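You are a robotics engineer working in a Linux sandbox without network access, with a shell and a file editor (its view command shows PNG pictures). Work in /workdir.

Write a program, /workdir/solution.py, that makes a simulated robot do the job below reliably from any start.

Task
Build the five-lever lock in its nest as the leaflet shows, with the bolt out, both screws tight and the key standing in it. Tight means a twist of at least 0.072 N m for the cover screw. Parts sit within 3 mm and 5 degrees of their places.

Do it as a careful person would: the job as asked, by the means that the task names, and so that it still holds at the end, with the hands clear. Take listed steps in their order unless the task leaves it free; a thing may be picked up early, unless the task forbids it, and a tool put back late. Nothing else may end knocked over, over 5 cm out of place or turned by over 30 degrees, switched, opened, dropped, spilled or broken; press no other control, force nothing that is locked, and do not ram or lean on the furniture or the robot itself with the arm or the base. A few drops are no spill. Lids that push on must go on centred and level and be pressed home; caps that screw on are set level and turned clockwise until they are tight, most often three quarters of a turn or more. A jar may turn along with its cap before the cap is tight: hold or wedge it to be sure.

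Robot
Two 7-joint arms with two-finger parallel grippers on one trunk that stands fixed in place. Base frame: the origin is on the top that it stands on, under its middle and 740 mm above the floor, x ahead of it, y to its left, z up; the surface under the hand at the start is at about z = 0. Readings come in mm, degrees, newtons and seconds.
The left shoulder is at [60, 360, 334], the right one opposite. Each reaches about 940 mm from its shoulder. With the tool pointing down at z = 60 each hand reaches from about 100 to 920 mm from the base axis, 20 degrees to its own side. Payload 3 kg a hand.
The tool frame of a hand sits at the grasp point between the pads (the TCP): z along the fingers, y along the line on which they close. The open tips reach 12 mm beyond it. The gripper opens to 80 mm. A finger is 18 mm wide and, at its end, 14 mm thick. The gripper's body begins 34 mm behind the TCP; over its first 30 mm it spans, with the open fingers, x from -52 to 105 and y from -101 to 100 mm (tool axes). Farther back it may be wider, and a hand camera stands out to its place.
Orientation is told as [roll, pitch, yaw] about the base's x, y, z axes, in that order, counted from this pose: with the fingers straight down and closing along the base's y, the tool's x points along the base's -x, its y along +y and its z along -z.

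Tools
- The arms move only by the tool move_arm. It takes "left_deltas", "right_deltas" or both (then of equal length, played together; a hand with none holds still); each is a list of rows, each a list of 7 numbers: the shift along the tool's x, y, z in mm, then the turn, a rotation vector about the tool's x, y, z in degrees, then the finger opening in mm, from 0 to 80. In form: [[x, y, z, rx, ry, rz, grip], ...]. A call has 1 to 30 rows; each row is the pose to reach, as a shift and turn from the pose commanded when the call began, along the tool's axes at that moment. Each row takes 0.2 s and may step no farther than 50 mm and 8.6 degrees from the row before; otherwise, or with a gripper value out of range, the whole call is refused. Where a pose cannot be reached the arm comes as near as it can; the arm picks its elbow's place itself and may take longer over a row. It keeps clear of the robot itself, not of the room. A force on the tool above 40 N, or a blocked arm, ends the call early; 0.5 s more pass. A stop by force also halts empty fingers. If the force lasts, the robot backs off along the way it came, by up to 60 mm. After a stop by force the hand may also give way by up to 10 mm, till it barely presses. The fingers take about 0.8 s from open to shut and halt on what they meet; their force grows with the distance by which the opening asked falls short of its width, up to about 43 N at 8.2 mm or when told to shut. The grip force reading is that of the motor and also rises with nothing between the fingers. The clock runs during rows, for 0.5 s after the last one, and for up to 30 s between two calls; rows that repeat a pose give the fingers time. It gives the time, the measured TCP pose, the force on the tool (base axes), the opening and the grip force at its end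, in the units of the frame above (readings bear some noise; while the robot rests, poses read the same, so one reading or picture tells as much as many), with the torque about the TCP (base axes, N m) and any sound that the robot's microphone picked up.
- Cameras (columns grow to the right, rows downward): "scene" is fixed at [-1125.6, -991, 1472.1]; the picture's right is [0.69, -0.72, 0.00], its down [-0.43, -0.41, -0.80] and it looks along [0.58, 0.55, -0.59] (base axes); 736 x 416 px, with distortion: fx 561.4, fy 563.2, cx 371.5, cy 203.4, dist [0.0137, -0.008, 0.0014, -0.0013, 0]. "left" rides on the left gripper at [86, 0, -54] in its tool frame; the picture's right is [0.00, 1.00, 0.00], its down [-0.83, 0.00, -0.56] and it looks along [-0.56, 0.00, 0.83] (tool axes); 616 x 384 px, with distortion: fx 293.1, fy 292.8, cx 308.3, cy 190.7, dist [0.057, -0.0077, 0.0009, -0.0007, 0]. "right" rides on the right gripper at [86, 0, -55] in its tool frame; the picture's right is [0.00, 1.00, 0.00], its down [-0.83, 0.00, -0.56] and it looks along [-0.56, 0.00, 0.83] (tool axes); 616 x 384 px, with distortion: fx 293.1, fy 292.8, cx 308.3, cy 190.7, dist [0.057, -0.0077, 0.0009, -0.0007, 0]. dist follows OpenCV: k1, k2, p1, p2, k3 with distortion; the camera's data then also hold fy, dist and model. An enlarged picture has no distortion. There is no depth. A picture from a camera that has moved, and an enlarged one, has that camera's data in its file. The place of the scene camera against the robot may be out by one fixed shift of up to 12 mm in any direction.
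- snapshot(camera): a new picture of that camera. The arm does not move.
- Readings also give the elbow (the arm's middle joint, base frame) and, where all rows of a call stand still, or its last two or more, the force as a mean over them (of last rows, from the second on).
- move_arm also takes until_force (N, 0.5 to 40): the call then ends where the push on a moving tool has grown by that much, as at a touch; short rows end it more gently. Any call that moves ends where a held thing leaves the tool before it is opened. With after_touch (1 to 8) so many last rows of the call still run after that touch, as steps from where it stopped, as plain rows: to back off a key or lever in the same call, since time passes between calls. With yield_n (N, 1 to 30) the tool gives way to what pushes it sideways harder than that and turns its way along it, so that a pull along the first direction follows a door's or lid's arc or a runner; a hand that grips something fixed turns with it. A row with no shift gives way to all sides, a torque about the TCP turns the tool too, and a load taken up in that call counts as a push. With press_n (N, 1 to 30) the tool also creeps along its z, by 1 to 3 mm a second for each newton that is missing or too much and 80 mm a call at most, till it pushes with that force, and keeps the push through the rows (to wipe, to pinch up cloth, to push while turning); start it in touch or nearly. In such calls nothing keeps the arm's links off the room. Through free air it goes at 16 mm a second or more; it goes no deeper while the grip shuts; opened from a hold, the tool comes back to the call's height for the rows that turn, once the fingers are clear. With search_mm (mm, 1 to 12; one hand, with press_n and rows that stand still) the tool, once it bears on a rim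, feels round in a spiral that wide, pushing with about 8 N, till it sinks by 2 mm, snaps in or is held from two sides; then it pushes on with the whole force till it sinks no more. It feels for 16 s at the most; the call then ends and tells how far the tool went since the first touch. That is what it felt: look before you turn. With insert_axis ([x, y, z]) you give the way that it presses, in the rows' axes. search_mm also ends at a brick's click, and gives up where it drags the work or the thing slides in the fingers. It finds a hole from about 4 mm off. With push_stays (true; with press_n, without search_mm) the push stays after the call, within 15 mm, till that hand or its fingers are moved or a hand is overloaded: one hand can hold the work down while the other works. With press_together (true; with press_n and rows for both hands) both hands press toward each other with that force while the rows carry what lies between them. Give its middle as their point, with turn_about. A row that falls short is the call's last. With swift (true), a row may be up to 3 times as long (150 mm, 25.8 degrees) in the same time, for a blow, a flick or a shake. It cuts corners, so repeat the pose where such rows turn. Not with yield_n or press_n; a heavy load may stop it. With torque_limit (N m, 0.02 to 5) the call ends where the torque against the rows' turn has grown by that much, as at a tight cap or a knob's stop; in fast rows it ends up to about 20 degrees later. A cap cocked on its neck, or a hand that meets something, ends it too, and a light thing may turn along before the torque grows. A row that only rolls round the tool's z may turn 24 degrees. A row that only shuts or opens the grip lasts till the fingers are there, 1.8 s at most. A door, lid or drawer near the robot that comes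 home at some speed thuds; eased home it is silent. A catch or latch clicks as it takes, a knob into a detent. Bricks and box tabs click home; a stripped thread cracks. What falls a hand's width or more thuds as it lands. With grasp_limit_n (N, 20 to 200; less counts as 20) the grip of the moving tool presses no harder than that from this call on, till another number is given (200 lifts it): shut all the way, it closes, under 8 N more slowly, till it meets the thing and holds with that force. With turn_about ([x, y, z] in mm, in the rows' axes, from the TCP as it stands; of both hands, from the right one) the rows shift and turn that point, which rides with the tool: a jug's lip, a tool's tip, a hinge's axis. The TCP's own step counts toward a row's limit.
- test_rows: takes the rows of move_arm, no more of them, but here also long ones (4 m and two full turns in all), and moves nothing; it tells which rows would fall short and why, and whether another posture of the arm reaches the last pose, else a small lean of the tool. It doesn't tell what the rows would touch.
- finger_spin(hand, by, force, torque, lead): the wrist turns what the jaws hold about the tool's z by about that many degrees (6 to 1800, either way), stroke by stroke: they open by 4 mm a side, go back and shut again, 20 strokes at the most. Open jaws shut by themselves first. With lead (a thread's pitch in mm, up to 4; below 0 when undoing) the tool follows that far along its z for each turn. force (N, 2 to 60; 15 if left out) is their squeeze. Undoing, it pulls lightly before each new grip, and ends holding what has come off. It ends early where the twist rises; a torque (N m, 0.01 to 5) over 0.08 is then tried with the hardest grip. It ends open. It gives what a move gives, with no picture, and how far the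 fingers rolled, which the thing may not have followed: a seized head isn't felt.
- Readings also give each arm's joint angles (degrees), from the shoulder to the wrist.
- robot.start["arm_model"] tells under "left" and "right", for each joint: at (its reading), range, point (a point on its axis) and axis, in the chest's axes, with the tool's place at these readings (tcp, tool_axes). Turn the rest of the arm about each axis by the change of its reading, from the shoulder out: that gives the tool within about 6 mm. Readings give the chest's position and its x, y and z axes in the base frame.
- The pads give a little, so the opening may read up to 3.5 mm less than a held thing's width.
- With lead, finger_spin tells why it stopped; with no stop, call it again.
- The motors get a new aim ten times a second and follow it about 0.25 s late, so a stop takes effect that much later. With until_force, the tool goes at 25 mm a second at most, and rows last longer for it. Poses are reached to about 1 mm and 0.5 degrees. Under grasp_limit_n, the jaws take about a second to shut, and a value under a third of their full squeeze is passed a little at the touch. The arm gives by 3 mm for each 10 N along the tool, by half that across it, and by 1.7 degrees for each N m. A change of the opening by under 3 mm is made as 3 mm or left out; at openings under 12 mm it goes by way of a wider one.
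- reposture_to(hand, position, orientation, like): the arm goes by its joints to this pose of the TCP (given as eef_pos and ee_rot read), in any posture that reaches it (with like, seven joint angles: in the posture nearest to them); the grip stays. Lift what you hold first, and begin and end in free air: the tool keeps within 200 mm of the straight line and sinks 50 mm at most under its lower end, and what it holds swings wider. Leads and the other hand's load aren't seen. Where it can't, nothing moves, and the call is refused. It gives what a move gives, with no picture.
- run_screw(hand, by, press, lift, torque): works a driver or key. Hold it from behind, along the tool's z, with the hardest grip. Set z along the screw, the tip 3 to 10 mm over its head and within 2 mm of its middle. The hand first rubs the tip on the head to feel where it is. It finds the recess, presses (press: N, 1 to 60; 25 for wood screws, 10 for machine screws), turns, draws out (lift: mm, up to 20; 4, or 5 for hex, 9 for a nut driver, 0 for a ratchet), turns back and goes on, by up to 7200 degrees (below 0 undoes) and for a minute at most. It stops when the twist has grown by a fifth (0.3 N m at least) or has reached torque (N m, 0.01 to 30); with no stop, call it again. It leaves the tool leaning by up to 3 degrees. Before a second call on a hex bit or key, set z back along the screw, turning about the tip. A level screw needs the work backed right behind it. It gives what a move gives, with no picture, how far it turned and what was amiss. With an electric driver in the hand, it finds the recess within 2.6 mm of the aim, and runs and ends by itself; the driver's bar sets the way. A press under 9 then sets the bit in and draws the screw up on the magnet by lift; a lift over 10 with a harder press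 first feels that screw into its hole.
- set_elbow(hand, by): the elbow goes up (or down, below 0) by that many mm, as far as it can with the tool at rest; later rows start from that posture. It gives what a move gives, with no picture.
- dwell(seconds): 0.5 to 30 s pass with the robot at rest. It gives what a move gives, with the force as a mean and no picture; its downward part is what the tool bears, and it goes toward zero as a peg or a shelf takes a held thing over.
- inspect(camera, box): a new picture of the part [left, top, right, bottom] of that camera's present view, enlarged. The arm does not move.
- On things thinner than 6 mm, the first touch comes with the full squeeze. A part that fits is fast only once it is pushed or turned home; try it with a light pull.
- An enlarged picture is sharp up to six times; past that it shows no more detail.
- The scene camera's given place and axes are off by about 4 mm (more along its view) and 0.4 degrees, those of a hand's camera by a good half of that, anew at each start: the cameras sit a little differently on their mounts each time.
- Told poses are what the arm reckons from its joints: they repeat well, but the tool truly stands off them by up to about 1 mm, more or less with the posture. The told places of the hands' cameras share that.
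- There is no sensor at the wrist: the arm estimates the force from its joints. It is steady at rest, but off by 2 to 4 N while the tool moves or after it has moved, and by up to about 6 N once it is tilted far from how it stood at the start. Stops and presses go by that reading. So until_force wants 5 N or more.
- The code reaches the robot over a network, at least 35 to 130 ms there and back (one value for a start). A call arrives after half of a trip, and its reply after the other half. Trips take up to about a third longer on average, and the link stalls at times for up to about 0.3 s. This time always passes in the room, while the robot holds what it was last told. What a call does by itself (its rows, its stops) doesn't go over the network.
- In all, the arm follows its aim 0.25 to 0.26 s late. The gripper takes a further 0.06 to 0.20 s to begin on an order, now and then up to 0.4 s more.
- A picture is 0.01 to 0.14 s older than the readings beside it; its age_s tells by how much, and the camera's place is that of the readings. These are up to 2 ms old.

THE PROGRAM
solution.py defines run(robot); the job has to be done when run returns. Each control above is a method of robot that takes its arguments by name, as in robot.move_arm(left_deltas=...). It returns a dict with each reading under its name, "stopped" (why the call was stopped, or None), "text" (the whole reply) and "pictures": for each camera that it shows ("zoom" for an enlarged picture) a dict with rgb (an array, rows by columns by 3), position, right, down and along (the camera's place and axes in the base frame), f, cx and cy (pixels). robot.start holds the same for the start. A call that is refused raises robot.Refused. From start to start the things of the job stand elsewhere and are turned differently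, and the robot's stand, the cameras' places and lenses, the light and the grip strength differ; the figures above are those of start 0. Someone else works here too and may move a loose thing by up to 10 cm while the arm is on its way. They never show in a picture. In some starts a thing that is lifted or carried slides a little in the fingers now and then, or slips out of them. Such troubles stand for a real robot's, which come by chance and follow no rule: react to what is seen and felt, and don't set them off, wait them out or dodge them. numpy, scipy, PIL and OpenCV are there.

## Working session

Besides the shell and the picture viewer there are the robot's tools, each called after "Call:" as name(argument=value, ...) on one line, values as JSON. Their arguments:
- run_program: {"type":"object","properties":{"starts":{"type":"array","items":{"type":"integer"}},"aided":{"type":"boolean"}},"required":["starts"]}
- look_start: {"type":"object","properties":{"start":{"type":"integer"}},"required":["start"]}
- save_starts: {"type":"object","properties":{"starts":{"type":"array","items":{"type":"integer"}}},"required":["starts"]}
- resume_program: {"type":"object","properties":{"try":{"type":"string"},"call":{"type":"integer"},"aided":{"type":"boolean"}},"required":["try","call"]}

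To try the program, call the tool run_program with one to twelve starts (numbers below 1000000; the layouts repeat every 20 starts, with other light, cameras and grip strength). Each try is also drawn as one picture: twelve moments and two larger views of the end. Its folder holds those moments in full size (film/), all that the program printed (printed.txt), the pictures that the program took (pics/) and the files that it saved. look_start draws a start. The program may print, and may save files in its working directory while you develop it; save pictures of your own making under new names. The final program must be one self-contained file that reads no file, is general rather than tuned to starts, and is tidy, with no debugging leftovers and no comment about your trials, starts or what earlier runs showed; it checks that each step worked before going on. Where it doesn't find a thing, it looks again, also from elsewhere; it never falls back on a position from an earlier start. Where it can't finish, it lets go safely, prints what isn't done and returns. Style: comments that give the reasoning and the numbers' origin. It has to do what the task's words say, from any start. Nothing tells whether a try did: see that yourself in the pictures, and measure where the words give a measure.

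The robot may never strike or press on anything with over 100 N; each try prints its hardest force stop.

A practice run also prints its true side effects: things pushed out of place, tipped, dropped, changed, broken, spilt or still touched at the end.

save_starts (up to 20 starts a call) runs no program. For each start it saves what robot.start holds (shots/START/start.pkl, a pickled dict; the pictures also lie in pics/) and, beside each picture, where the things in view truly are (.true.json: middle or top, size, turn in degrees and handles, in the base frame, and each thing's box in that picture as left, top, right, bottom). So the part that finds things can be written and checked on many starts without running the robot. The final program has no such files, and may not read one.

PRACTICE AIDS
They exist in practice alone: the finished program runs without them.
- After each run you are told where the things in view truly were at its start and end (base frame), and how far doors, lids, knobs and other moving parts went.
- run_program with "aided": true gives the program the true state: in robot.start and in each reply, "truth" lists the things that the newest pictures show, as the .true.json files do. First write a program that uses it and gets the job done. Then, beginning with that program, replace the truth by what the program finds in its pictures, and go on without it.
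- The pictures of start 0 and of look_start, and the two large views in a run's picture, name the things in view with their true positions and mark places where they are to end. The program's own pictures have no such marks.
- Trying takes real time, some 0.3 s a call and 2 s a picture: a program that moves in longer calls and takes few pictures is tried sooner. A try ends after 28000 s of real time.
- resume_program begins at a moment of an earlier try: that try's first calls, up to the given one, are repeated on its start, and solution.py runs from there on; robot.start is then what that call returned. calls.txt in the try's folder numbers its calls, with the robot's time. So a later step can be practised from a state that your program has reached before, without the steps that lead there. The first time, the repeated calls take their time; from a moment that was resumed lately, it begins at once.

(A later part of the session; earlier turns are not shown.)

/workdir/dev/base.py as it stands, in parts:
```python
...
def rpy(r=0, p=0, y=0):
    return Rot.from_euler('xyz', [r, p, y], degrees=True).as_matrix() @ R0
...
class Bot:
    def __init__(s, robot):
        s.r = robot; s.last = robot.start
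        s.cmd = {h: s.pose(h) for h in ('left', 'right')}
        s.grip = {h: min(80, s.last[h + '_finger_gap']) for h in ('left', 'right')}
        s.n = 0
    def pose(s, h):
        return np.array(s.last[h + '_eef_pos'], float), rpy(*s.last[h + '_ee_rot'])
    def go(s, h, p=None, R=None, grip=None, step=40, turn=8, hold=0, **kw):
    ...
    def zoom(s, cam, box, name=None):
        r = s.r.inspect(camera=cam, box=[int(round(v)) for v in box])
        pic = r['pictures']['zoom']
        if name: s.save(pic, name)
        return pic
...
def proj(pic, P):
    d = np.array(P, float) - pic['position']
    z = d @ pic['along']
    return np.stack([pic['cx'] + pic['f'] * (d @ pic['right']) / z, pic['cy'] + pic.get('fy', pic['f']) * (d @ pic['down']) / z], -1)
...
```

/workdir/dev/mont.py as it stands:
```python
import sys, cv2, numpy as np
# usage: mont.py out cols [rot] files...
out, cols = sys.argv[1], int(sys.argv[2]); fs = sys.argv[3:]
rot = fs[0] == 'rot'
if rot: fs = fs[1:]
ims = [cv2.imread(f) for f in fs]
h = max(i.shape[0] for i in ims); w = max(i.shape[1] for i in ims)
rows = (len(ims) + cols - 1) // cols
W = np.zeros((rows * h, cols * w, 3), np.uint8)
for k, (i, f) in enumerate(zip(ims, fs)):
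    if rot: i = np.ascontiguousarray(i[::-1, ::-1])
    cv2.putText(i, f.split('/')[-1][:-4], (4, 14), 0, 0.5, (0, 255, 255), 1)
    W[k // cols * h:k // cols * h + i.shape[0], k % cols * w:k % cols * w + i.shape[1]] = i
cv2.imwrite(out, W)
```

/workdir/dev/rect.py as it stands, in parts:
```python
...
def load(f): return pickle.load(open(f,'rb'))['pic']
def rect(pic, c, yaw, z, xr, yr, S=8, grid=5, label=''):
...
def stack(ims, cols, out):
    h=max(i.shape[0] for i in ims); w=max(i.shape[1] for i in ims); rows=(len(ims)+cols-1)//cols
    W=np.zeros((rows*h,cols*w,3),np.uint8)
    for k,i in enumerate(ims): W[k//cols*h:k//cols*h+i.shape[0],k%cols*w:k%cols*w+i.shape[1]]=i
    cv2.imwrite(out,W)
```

Call:
run_program(starts=[3])

```text
start 3: the program ran to its end; ended at 83 s after 93 calls; force stops 0; side effects: none; picture: runs/007_start3/film.png
truly, at the start (base frame, mm): deadbolt middle [382.0, -194.0, 9.0], turned -128.0 degrees; red-dot lever middle [310.0, 298.0, 13.0], turned 2.0 degrees; green-dot lever middle [310.0, 468.0, 13.0], turned -3.0 degrees; white-dot lever middle [310.0, 241.0, 13.0], turned 1.0 degrees; blue-dot lever middle [310.0, 413.0, 13.0], turned -1.0 degrees; black-dot lever middle [310.0, 354.0, 13.0], turned 3.0 degrees; keyhole curtain middle [323.0, -31.0, 9.0], turned -118.0 degrees; lock cover middle [172.0, -69.0, 7.0], turned -131.0 degrees; lever key middle [266.0, -273.0, 41.0], turned -90.0 degrees; cover screw middle [205.0, 99.0, 4.0], turned -148.0 degrees; cover screw middle [292.0, -64.0, 4.0], turned 162.0 degrees; leaflet middle [536.0, 337.0, 133.0], turned -87.0 degrees; yellow screwdriver middle [577.0, -5.0, 15.0], turned -90.0 degrees; stock carton middle [650.0, -340.0, 45.0], turned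 -95.0 degrees; lock case middle [303.0, 98.0, 20.0], turned -90.0 degrees
truly, at the end (base frame, mm): deadbolt middle [382.0, -194.0, 9.0], turned -128.0 degrees; red-dot lever middle [310.0, 298.0, 13.0], turned 2.0 degrees; green-dot lever middle [310.0, 468.0, 13.0], turned -3.0 degrees; white-dot lever middle [310.0, 241.0, 13.0], turned 1.0 degrees; blue-dot lever middle [310.0, 413.0, 13.0], turned -1.0 degrees; black-dot lever middle [310.0, 354.0, 13.0], turned 3.0 degrees; keyhole curtain middle [323.0, -31.0, 9.0], turned -118.0 degrees; lock cover middle [172.0, -69.0, 7.0], turned -131.0 degrees; lever key middle [266.0, -273.0, 41.0], turned -90.0 degrees; cover screw middle [205.0, 99.0, 4.0], turned -148.0 degrees; cover screw middle [292.0, -64.0, 4.0], turned 162.0 degrees; lock case middle [303.0, 98.0, 20.0], turned -90.0 degrees; stock carton middle [650.0, -340.0, 45.0], turned -95.0 degrees; yellow screwdriver middle [577.0, -5.0, 15.0], turned -90.0 degrees; leaflet middle [536.0, 337.0, 133.0], turned -87.0 degrees
, 155.5, 44.5, 51.9, 18.0] cmd [205.2 -69.  104.3]
 t 47.7 pos [170.1, -70.8, 110.2] rot [-0.2, 10.3, 40.1] F [-1.3, 0.4, 0.1] gap 79.9 gf 0.0 q [117.5, -11.7, -54.9, 166.2, -10.9, 30.7, 33.8] cmd [169.9 -70.8 109.6]
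 t 49.8 pos [172.4, -72.3, 110.0] rot [0.2, 10.2, 90.3] F [-2.0, -0.1, -0.3] gap 79.9 gf 0.0 q [120.9, -11.7, -56.6, 165.2, -25.6, 33.5, -1.7] cmd [172.  -71.8 109.6]
 t 52.7 pos [156.8, -66.7, 109.0] rot [0.3, 20.1, 170.4] F [0.0, 0.8, -0.1] gap 79.9 gf 0.1 q [124.4, -12.5, -53.5, 167.3, -62.9, 34.0, -41.6] cmd [156.8 -66.3 108.5]
 t 60.3 pos [350.2, 467.1, 84.5] rot [0.1, 34.2, 0.0] F [-1.5, 0.5, -1.9] gap 79.9 gf 0.0 q [-4.7, 9.3, -10.9, 149.7, -9.0, 54.5, -8.7] cmd [350.1 468.   84.7]
 t 61.5 pos [321.0, 468.0, 94.6] rot [0.0, 11.7, -0.2] F [0.0, -0.1, -0.4] gap 79.9 gf 0.0 q [-8.4, -6.9, -14.6, 169.6, -13.2, 28.6, -10.7] cmd [320.3 468.   94.5]
 t 62.8 pos [350.2, 412.5, 84.7] rot [0.0, 33.9, 0.1] F [1.0, 0.6, -0.1] gap 79.9 gf 0.1 q [-0.7, 7.7, -7.1, 151.8, -4.3, 54.3, -4.4] cmd [350.1 413.   84.7]
 t 64.0 pos [320.0, 412.4, 94.7] rot [0.0, 11.7, 0.0] F [0.6, 0.6, 0.0] gap 79.9 gf 0.0 q [-3.1, -9.3, -9.1, 172.4, -8.2, 28.5, -4.3] cmd [320.3 413.   94.5]
 t 65.2 pos [350.0, 353.0, 85.1] rot [0.4, 34.0, 0.3] F [0.6, 0.9, -1.3] gap 79.9 gf 0.0 q [4.2, 7.3, -2.9, 152.4, 1.0, 54.4, 0.5] cmd [350.1 354.   84.7]
 t 66.5 pos [320.3, 354.0, 95.0] rot [-0.1, 11.6, 0.1] F [0.2, -0.8, -1.8] gap 79.9 gf 0.0 q [3.8, -10.0, -3.0, 173.3, -0.4, 28.4, 1.4] cmd [320.3 354.   94.5]
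 t 67.7 pos [350.2, 297.7, 84.7] rot [0.3, 34.2, 0.3] F [0.4, 0.6, -0.8] gap 79.9 gf 0.0 q [8.6, 8.0, 0.9, 151.3, 6.3, 54.7, 4.6] cmd [350.1 298.   84.7]
 t 68.9 pos [320.7, 298.1, 94.8] rot [0.3, 11.8, -0.1] F [-1.3, -0.7, -2.3] gap 79.9 gf 0.0 q [10.3, -8.8, 3.1, 171.9, 6.0, 28.6, 7.5] cmd [320.3 298.   94.5]
 t 70.2 pos [349.5, 239.8, 84.6] rot [-0.1, 34.2, 0.0] F [-0.1, 0.8, -0.7] gap 79.9 gf 0.0 q [12.8, 9.6, 4.9, 149.1, 11.3, 54.8, 8.6] cmd [350.1 241.   84.7]
 t 71.4 pos [320.6, 240.4, 94.8] rot [0.0, 11.8, -0.1] F [0.7, -0.6, -0.5] gap 79.9 gf 0.0 q [16.2, -6.3, 8.4, 168.9, 12.1, 28.6, 13.1] cmd [320.3 241.   94.5]
SHORT [ 16.3 -18.   26.3] []
 t 77.1 pos [315.5, 252.7, 119.9] rot [-0.5, -8.6, -67.6] F [-1.1, 0.0, -0.9] gap 79.9 gf 0.1 q [-37.1, -62.9, 83.8, 173.7, 90.0, 65.7, -101.8] cmd [315.5 252.7 119.9]
 t 82.8 pos [400.2, 100.0, 250.3] rot [0.0, -30.2, -170.0] F [-0.9, 0.7, -1.2] gap 79.9 gf 0.0 q [-60.2, -15.8, 86.8, 129.5, 31.9, 81.3, -160.6] cmd [400. 100. 250.]
```

```bash
cd /workdir/runs/007_start3; python3 /workdir/dev/mont.py /workdir/pics/a.png 3 rot F80_1.png F80_-1.png F24_1.png F6_1.png F50.png mast.png seat1.png piv7.png boss0.png lev468_0.png lev413_1.png lev241_2.png
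```

```text
(no output)
```

View /workdir/pics/a.png

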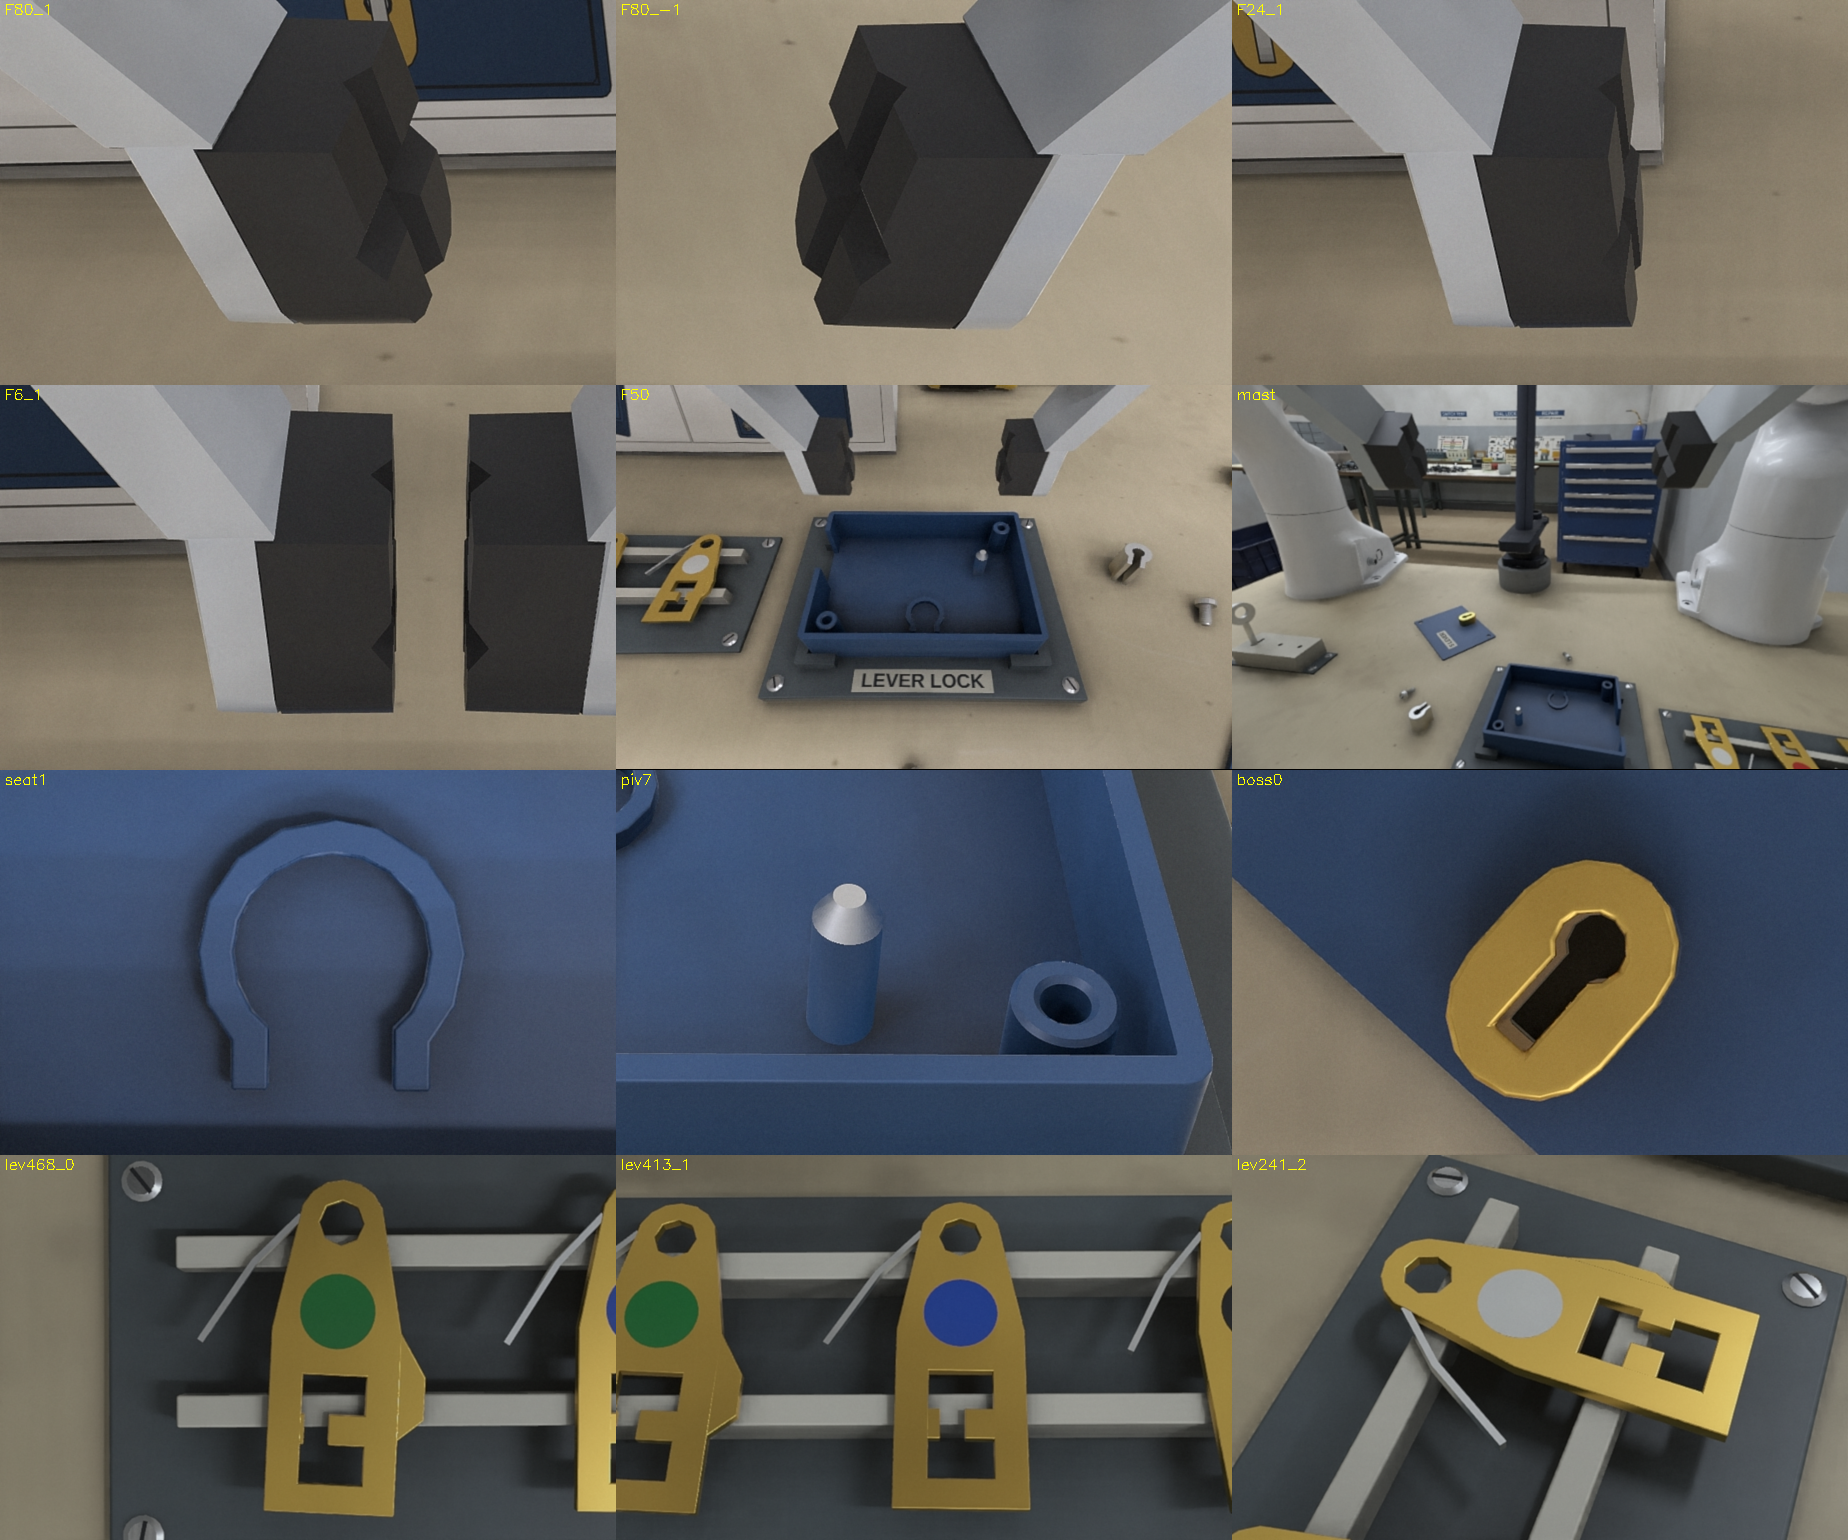

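```bash
cd /workdir && cat > dev/vis.py <<'EOF'
import math
import numpy as np, cv2
from scipy.spatial.transform import Rotation
from scipy.ndimage import gaussian_filter1d

def frame(p=(0, 0, 0), R=None):
    T = np.eye(4); T[:3, 3] = p
    if R is not None: T[:3, :3] = R
    return T
def turn(rx=0.0, ry=0.0, rz=0.0):
    return frame(R=Rotation.from_rotvec([rx, ry, rz], degrees=True).as_matrix())
def shift(x=0.0, y=0.0, z=0.0):
    return frame((x, y, z))
def inv(T):
    return frame(-T[:3, :3].T @ T[:3, 3], T[:3, :3].T)
def apply(T, P):
    return np.asarray(P, float) @ T[:3, :3].T + T[:3, 3]
def six(T):
    return np.r_[T[:3, 3], Rotation.from_matrix(T[:3, :3]).as_rotvec(degrees=True)]
def unsix(v):
    return shift(*v[:3]) @ turn(*v[3:])
def arc(cx, cy, r, a0=0, a1=360, n=24):
    a = np.radians(np.linspace(a0, a1, n + 1))[:n if a1 - a0 == 360 else None]
    return list(zip(cx + r * np.cos(a), cy + r * np.sin(a)))

class Shape:
    def __init__(self, step=1.0):
        self.step = step; self.edges = []; self.solids = []; self._s = None
    def line(self, a, b, faces=None):
        self.edges.append((np.array(a, float), np.array(b, float), np.zeros((2, 3)) if faces is None else np.array(faces, float)))
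        return self
    def loop(self, pts, z, closed=True):
        pts = list(pts)
        for a, b in zip(pts, pts[1:] + pts[:1] * closed): self.line((*a, z), (*b, z))
        return self
    def prism(self, outline, z0, z1, holes=(), top=True, bottom=True, sides=True, solid=True):
        for pts in (outline, *holes):
            if top: self.loop(pts, z1)
            if bottom: self.loop(pts, z0)
            if sides:
                P = np.array(pts, float); d = np.roll(P, -1, 0) - P
                n = np.c_[d[:, 1], -d[:, 0], 0 * d[:, 0]] / np.linalg.norm(d, axis=1)[:, None]
                for p, na, nb in zip(P, np.roll(n, 1, 0), n):
                    self.line((*p, z0), (*p, z1), None if na @ nb < 0.6 else (na, nb))
        if solid: self.solids.append([outline, holes, z0, z1, None])
        return self
    def samples(self, counts=None):
        if self._s is None:
            A, B, F = (np.array(v) for v in zip(*self.edges))
            L = np.linalg.norm(B - A, axis=1)
            self.counts = np.maximum(1, np.round(L / self.step)).astype(int) if counts is None else counts
            k = np.repeat(np.arange(len(A)), self.counts)
            t = np.concatenate([(np.arange(c) + 0.5) / c for c in self.counts])
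            self._s = A[k] + t[:, None] * (B - A)[k], ((B - A) / np.maximum(L, 1e-9)[:, None])[k], F[k]
        return self._s
    def blocks(self, P, eye, inset=0.15):
        """Which of the points P are hidden from the eye (both in this shape's frame)."""
        hidden = np.zeros(len(P), bool); d = eye - P
        length = np.linalg.norm(d, axis=1); d = d / length[:, None]
        d = np.where(np.abs(d) < 1e-6, 1e-6, d)
        for s in self.solids:
            outline, holes, z0, z1, depth = s
            lo = np.r_[np.min(outline, 0) - 1, z0 + inset]; hi = np.r_[np.max(outline, 0) + 1, z1 - inset]
            if depth is None:
                m = np.zeros(np.ceil((hi - lo)[1::-1] * 10).astype(int) + 2, np.uint8)
                for pts, v in [(outline, 1)] + [(h, 0) for h in holes]:
                    cv2.fillPoly(m, [np.round((np.array(pts) - lo[:2]) * 10).astype(np.int32)], v)
                depth = s[4] = cv2.distanceTransform(m, cv2.DIST_L2, 3) / 10 - 0.1
            ta, tb = (lo - P) / d, (hi - P) / d
            t0 = np.maximum(np.minimum(ta, tb).max(1), 0.3); t1 = np.minimum(np.maximum(ta, tb).min(1), length)
            k = np.flatnonzero((t1 > t0) & ~hidden)
            if len(k):
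                t = t0[k, None] + (t1 - t0)[k, None] * np.linspace(0, 1, 40)
                q = np.round((P[k, None, :2] + t[..., None] * d[k, None, :2] - lo[:2]) * 10).astype(int)
                hidden[k] = (depth[q[..., 1], q[..., 0]] > inset).any(1)
        return hidden

class View:
    def __init__(self, pic, eye):
        self.rgb = pic['rgb']; self.img = cv2.GaussianBlur(pic['rgb'].astype(np.float32), (0, 0), 0.6)
        self.eye = eye; self.f = pic['f']; self.c = np.array([pic['cx'], pic['cy']])
        self.size = np.array(self.rgb.shape[1::-1])
    def project(self, P):
        Q = apply(inv(self.eye), P)
        return self.c + self.f * Q[..., :2] / np.maximum(Q[..., 2:], 1)
    def pick(self, uv, img=None):
        uv = uv.astype(np.float32)
        return cv2.remap(self.img if img is None else img, uv[..., 0], uv[..., 1], cv2.INTER_LINEAR, borderMode=cv2.BORDER_REPLICATE)
    def visible(self, shape, T, screens=()):
        P, D, F = shape.samples(); eye = apply(inv(T), self.eye[:3, 3]); to_eye = eye - P
        W = apply(T, P); uv = self.project(W)
        ok = ((F[:, 0] * to_eye).sum(1) * (F[:, 1] * to_eye).sum(1) <= 0) & (uv > 3).all(1) & (uv < self.size - 4).all(1)
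        ok &= np.abs((D * to_eye).sum(1)) < 0.97 * np.linalg.norm(to_eye, axis=1)
        k = np.flatnonzero(ok); k = k[~shape.blocks(P[k], eye)]
        for other, U in screens:
            k = k[~other.blocks(apply(inv(U), W[k]), apply(inv(U), self.eye[:3, 3]), -0.05)]
        return k
    def edges_near(self, shape, T, k, reach):
        """For the samples k: image place, normal, pixels per mm and the offset (mm) of the best edge."""
        P, D, _ = shape.samples()
        W = apply(T, P[k]); uv = self.project(W); t = self.project(apply(T, P[k] + 0.1 * D[k])) - uv
        t /= np.linalg.norm(t, axis=1)[:, None]; n = np.c_[-t[:, 1], t[:, 0]]
        scale = self.f / np.linalg.norm(W - self.eye[:3, 3], axis=1)
        r = max(reach * np.median(scale), 1.5); m = int(r + 5); s = np.arange(-m, m + 1)
        along = 0.3 * min(shape.step * np.median(scale), 10)
        prof = sum(self.pick(uv[:, None] + s[None, :, None] * n[:, None] + a * along * t[:, None]) for a in (-1, -0.5, 0, 0.5, 1)) / 5
        g = np.linalg.norm(gaussian_filter1d(prof, 0.9, axis=1, order=1), axis=2)
        peak = (g > np.roll(g, 1, 1)) & (g >= np.roll(g, -1, 1)) & (np.abs(s) <= r)
        j = (peak * np.minimum(g, 3 + 0.25 * g) * np.exp(-(s / r) ** 2)).argmax(1); i = np.arange(len(k))
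        a, b, c = g[i, j - 1], g[i, j], g[i, np.minimum(j + 1, len(s) - 1)]
        off = s[j] + np.clip(0.5 * (a - c) / np.minimum(a - 2 * b + c, -1e-6), -0.5, 0.5)
        weight = peak[i, j] * np.clip((b - 0.8) / 2.5, 0, 1)
        return uv + off[:, None] * n, n, scale, weight

def told_eye(pic):
    R = np.array([pic['right'], pic['down'], pic['along']], float).T
    return frame(pic['position'], Rotation.from_matrix(R).as_matrix())
def draw(view, items, out=None, up=1):
    im = view.rgb[..., ::-1].copy()
    if up != 1: im = cv2.resize(im, None, fx=up, fy=up, interpolation=cv2.INTER_CUBIC)
    for j, (shape, T) in enumerate(items):
        k = view.visible(shape, T, [it for i, it in enumerate(items) if i != j])
        for u, v in (view.project(apply(T, shape.samples()[0][k])) + 0.5) * up - 0.5:
            cv2.circle(im, (int(round(u * 8)), int(round(v * 8))), 7, (0, 0, 255) if j == 0 else (0, 255, 0), -1, cv2.LINE_AA, 3)
    if out: cv2.imwrite(out, im)
    return im
EOF
cat > dev/ba.py <<'EOF'
import sys, pickle, glob
sys.path.insert(0, '/workdir/dev')
from vis import *
from base import rpy
from rect import stack
NOM = frame([86, 0, -54.5], np.array([[0, 1, 0], [-0.8267, 0, -0.5626], [-0.5626, 0, 0.8267]]).T); NOM[:3,:3]=Rotation.from_matrix(NOM[:3,:3]).as_matrix()
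def told_mount(start, h):
    d = pickle.load(open(f'/workdir/shots/{start}/start.pkl', 'rb'))
    return inv(frame(d[h + '_eef_pos'], rpy(*d[h + '_ee_rot']))) @ told_eye(d['pictures'][h])
def loadv(f, h, start):
    d = pickle.load(open(f, 'rb')); v = View(d['pic'], told_eye(d['pic']))
    v.tool = v.eye @ inv(told_mount(start, h)); v.gap = d['state'][h + '_finger_gap']; v.name = f.split('/')[-1][:-4]; v.hand = h
    return v
class BA:
    """params: dict name -> [value, sigma]; obs: list of (view, shapefn(g, view), posefn(g, view), eyefn(g, view), screens(g, view))"""
    def __init__(s): s.g = {}; s.g0 = {}; s.sig = {}; s.obs = []
    def par(s, sig, **kw):
        for k, v in kw.items(): s.g[k] = v; s.g0[k] = v; s.sig[k] = sig
    def par6(s, name, v, sp, sr):
        sg = list(np.broadcast_to(sp, 3)) + list(np.broadcast_to(sr, 3))
        for i in range(6): s.par(sg[i], **{f'{name}.{i}': v[i]})
    def solve(s, reaches):
        names = [k for k in s.g if s.sig[k] > 0]; idx = {k: i for i, k in enumerate(names)}
        for reach in reaches:
            H = np.diag([1 / s.sig[k] ** 2 for k in names]); rhs = np.array([(s.g0[k] - s.g[k]) / s.sig[k] ** 2 for k in names]); allr = []
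            for v, shf, pf, ef, scr in s.obs:
                class Tr(dict):
                    def __init__(t, g): dict.__init__(t, g); t.used = set()
                    def __getitem__(t, k): t.used.add(k); return dict.__getitem__(t, k)
                g1, g2 = Tr(s.g), Tr(s.g)
                sh = shf(g1, v); T = pf(g2, v); v.eye = ef(g2, v)
                k = v.visible(sh, T, scr(s.g, v) if scr else ())
                if len(k) < 3: continue
                m, n, sc, w = v.edges_near(sh, T, k, reach)
                P0 = sh.samples()[0][k]
                def res(P, T, E):
                    Q = apply(inv(E) @ T, P); return ((v.c + v.f * Q[:, :2] / Q[:, 2:] - m) * n).sum(1) / sc
                r = res(P0, T, v.eye); cols = []; J = []
                for name in (g1.used | g2.used) & set(names):
                    g = dict(s.g); g[name] += 0.01
                    P = shf(g, v).samples(sh.counts)[0][k] if name in g1.used else P0
                    J.append((res(P, pf(g, v), ef(g, v)) - r) / 0.01); cols.append(idx[name])
                J = np.array(J).T; w = w / (1 + (r / (0.4 * reach)) ** 2) ** 2 / 0.2 ** 2
                H[np.ix_(cols, cols)] += J.T @ (w[:, None] * J); rhs[cols] -= J.T @ (w * r); allr.append(r[w > 1])
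            d = np.linalg.solve(H, rhs)
            for k in names: s.g[k] += d[idx[k]]
            s.sd = dict(zip(names, np.sqrt(np.diag(np.linalg.inv(H)))))
        print('median |r|', np.median(np.abs(np.concatenate(allr))).round(3))
    def report(s, skip='v_'):
        print(', '.join(f'{k}={v:.2f}' + (f'(±{s.sd[k]:.1f})' if s.sd.get(k, 0) > 0.15 else '') for k, v in s.g.items() if not k.startswith(skip)))
    def draw(s, which, out, cols=3):
        ims = []
        for i in which:
            v, shf, pf, ef, scr = s.obs[i]; v.eye = ef(s.g, v)
            ims.append(draw(v, [(shf(s.g, v), pf(s.g, v))])[::-1, ::-1])
        stack(ims, cols, out)
def g6(g, name): return unsix([g[f'{name}.{i}'] for i in range(6)])
def rrect(a, b, r, n=3):
    return arc(a - r, b - r, r, 0, 90, n) + arc(r - a, b - r, r, 90, 180, n) + arc(r - a, r - b, r, 180, 270, n) + arc(a - r, r - b, r, 270, 360, n)
def keyhole(cx, cy, r, w, L, n=14):
    a = math.degrees(math.asin(w / r))
    return arc(cx, cy, r, -90 + a, 270 - a, n) + [(cx - w, cy - L), (cx + w, cy - L)]
EOF
cat > dev/ba_case.py <<'EOF'
from ba import *
B = BA()
B.par(0.001, a=58, b=42); B.par(1, ai=55, bi=39, top=32.5, fl=11, o0=-1.5, o1=25.5, bx0=-46.5, by0=-30.5, bx1=46.5, by1=30.5, br=5, bz=30, hr=2.4, hz=29.3, cr=3.2, px=32.5, py=12, pr=3.5, pz=26.5, tr=1.5, tz=29.5, sx=0, sy=-19, si=7.9, so=10.4, sz=13, sw=5.2, swo=7.8, sl=11.5)
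def case(g, v):
    s = Shape(1.5); a, b, ai, bi = g['a'], g['b'], g['ai'], g['bi']
    o = rrect(a, b, 3)
    wall = o[:8] + [(-a, g['o1']), (-ai, g['o1']), (-ai, bi), (ai, bi), (ai, -bi), (-ai, -bi), (-ai, g['o0']), (-a, g['o0'])] + o[8:]
    s.prism(wall, g['fl'], g['top'], bottom=False); s.loop(wall[8:16], g['fl'], False)
    for x, y in ((g['bx0'], g['by0']), (g['bx1'], g['by1'])):
        s.prism(arc(x, y, g['br']), g['fl'], g['bz'] - 0.4, bottom=False, holes=[], top=True); s.solids[-1][3] = g['hz']
        s.loop(arc(x, y, g['hr']), g['hz']); s.loop(arc(x, y, g['cr']), g['bz'])
    s.prism(arc(g['px'], g['py'], g['pr']), g['fl'], g['pz']); s.prism(arc(g['px'], g['py'], g['tr']), g['pz'], g['tz'], bottom=False, sides=False)
    ko = keyhole(g['sx'], g['sy'], g['so'], g['swo'], g['sl']); ki = keyhole(g['sx'], g['sy'], g['si'], g['sw'], g['sl'])
    s.prism(ko[-1:] + ko[:-1] + (ki[-1:] + ki[:-1])[::-1], g['fl'], g['sz'], bottom=False)
    return s
B.par6('mount', np.zeros(6), 3, 0.3); B.par6('case', [303, 98, 0, 0, 0, -90], [2, 2, 1], [0.1, 0.1, 1])
D = '/workdir/runs/007_start3/'
def add(f):
    v = loadv(D + f + '.pkl', 'right', 3); key = 'v_' + f[-1] if not f.startswith('case') else 'v_' + f[4:]
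    if key + '.0' not in B.g: B.par6(key, np.zeros(6), 0.3, 0.05)
    B.obs.append((v, case, lambda g, v: g6(g, 'case'), lambda g, v: v.tool @ g6(g, key) @ g6(g, 'mount') @ NOM, None))
for k in range(11): add('case%d' % k)
sig = dict(B.sig)
for k in B.sig:
    if not k.startswith(('mount', 'case')): B.sig[k] = 0
B.solve([5, 5, 4, 3, 2, 1.5]); B.sig = sig
for k in (0, 1, 2, 7): add('seat%d' % k); add('piv%d' % k)
B.solve([1.5, 1.2, 1, 0.7, 0.5, 0.3, 0.3]); B.report()
print(np.round([[B.g[f'v_{k}.{i}'] for i in range(6)] for k in range(11)], 2))
B.draw([0, 3, 7, 13, 14, 18], '/workdir/pics/a.png')
pickle.dump(B.g, open('/workdir/dev/case_g.pkl', 'wb'))
EOF
cd dev && time python3 ba_case.py
```

```text
median |r| 0.223
median |r| 0.044
a=58.00, b=42.00, ai=55.07, bi=39.05, top=32.27(±0.4), fl=10.90(±0.4), o0=-1.55, o1=25.67, bx0=-46.99, by0=-31.02, bx1=47.01, by1=30.94, br=5.00, bz=29.73(±0.4), hr=2.35, hz=29.35(±0.4), cr=2.50, px=33.99, py=12.06, pr=3.53, pz=26.39(±0.4), tr=1.65, tz=29.65(±0.4), sx=0.99, sy=-19.01, si=8.03, so=10.67, sz=13.77(±0.4), sw=5.12, swo=7.95, sl=11.03, mount.0=-0.73, mount.1=0.82, mount.2=-0.20(±0.3), mount.3=0.12, mount.4=0.17, mount.5=-0.21, case.0=302.24, case.1=98.04, case.2=0.26(±0.5), case.3=-0.06, case.4=-0.02, case.5=-90.15
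[[ 0.2   0.03 -0.19 -0.    0.    0.05]
 [-0.11 -0.17  0.01  0.    0.03  0.03]
 [ 0.    0.21 -0.13  0.02  0.   -0.01]
 [-0.02 -0.13 -0.28 -0.01  0.   -0.01]
 [-0.11 -0.02  0.17  0.03 -0.02 -0.  ]
 [ 0.12 -0.14  0.06  0.02  0.04  0.  ]
 [-0.05 -0.22  0.11 -0.01  0.02 -0.  ]
 [-0.04  0.25 -0.25 -0.02 -0.07 -0.03]
 [ 0.12 -0.03  0.42  0.01  0.02 -0.03]
 [ 0.03 -0.04 -0.09  0.   -0.    0.01]
 [-0.14  0.27  0.17 -0.05 -0.01 -0.01]]
real	0m15.299s
user	0m24.921s
sys	0m0.560s
```

View /workdir/pics/a.png

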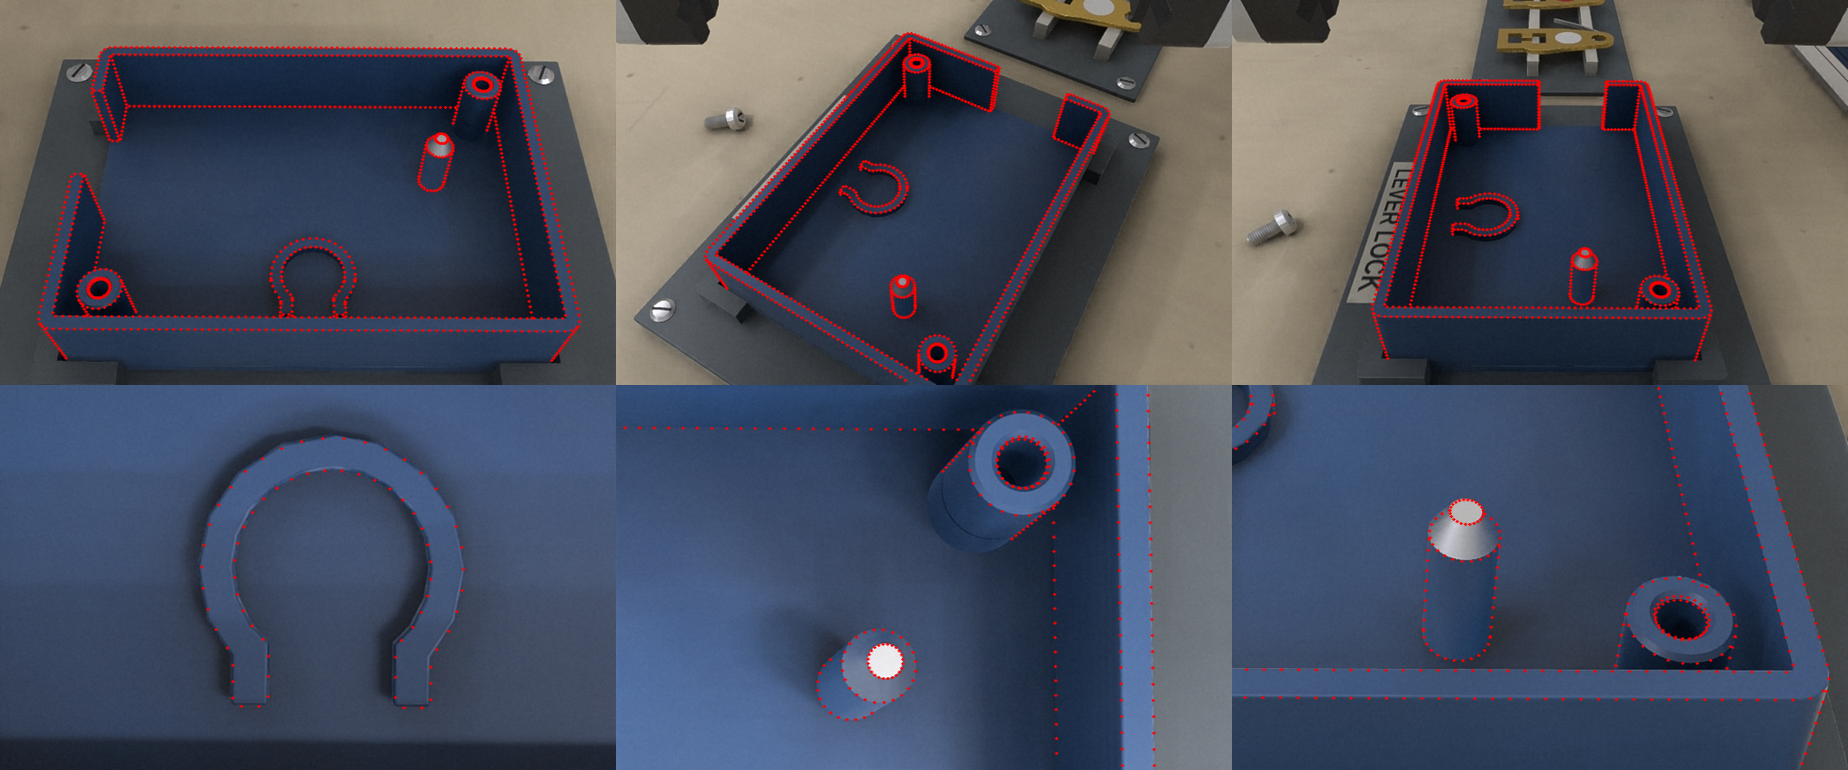

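```bash
cd /workdir/dev && export OPENBLAS_NUM_THREADS=1 && cat > t1.py <<'EOF'
from ba import *
g=pickle.load(open('case_g.pkl','rb')); M=g6(g,'mount')@NOM
D='/workdir/runs/007_start3/'
vs=[loadv(D+f+'.pkl','right',3) for f in ('F80_1','F24_1','F6_1')]
pts=dict(A=[(195,150),(243,155),(256,158)],B=[(331,153),(376,156),(387,158)],C=[(293,322),(283,324),(277,326)],D=[(228,319),(221,322),(217,323)],E=[(125,149),(172,153),(186,155)],G=[(391,22),(393,28),(392,29)],H=[(287,17),(290,24),(290,26)],I=[(415,322),(400,325),(392,326)],J=[(213,147),(260,152),(274,155)])
for k,uv in pts.items():
    A=np.zeros((3,3)); b=np.zeros(3)
    for v,(u,w) in zip(vs,uv):
        u=v.size[0]-1-u; w=v.size[1]-1-w
        d=M[:3,:3]@np.r_[(np.array([u,w])-v.c)/v.f,1]; d/=np.linalg.norm(d); o=M[:3,3]-[0,v.gap/2,0]
        Pm=np.eye(3)-np.outer(d,d); A+=Pm; b+=Pm@o
    print(k,np.round(np.linalg.solve(A,b),2))
print([v.gap for v in vs])
import rect
D5='/workdir/runs/005_start3/'
def corr(f,h='right'):
    v=loadv(f,h,3); E=v.tool@M if h=='right' else v.eye
    return dict(rgb=v.rgb,position=E[:3,3],right=E[:3,0],down=E[:3,1],along=E[:3,2],f=v.f,cx=v.c[0],cy=v.c[1])
ims=[rect.rect(corr(D5+'deadbolt0.pkl'),(382,-194),-128,3,(-62,62),(-18,18),7,5,'3'),rect.rect(corr(D5+'deadbolt0.pkl'),(382,-194),-128,18,(-62,62),(-18,18),7,5,'18')]
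ims+=[rect.rect(corr(D+'lev%d_0.pkl'%y,'left'),(310,y),0,14,(-38,38),(-26,26),9,5,str(y)) for y in (468,298)]
ims+=[rect.rect(corr(D+'cover0.pkl'),(172,-69),-131,z,(-60,60),(-42,42),6,5,str(z)) for z in (2.5,14.5)]
stack(ims,2,'/workdir/pics/a.png')
EOF
python3 t1.py
```

```text
A [ 9.59  9.59 -5.92]
B [ 9.21  0.33 -5.61]
C [ 8.39  9.79 10.13]
D [ 8.91 14.61  9.44]
E [ 9.39 14.58 -5.92]
G [-8.19  0.34 -5.52]
H [-8.32  8.44 -5.74]
I [ 7.4   0.33 10.96]
J [ 9.41  8.35 -6.03]
[79.9, 23.9, 5.9]
```

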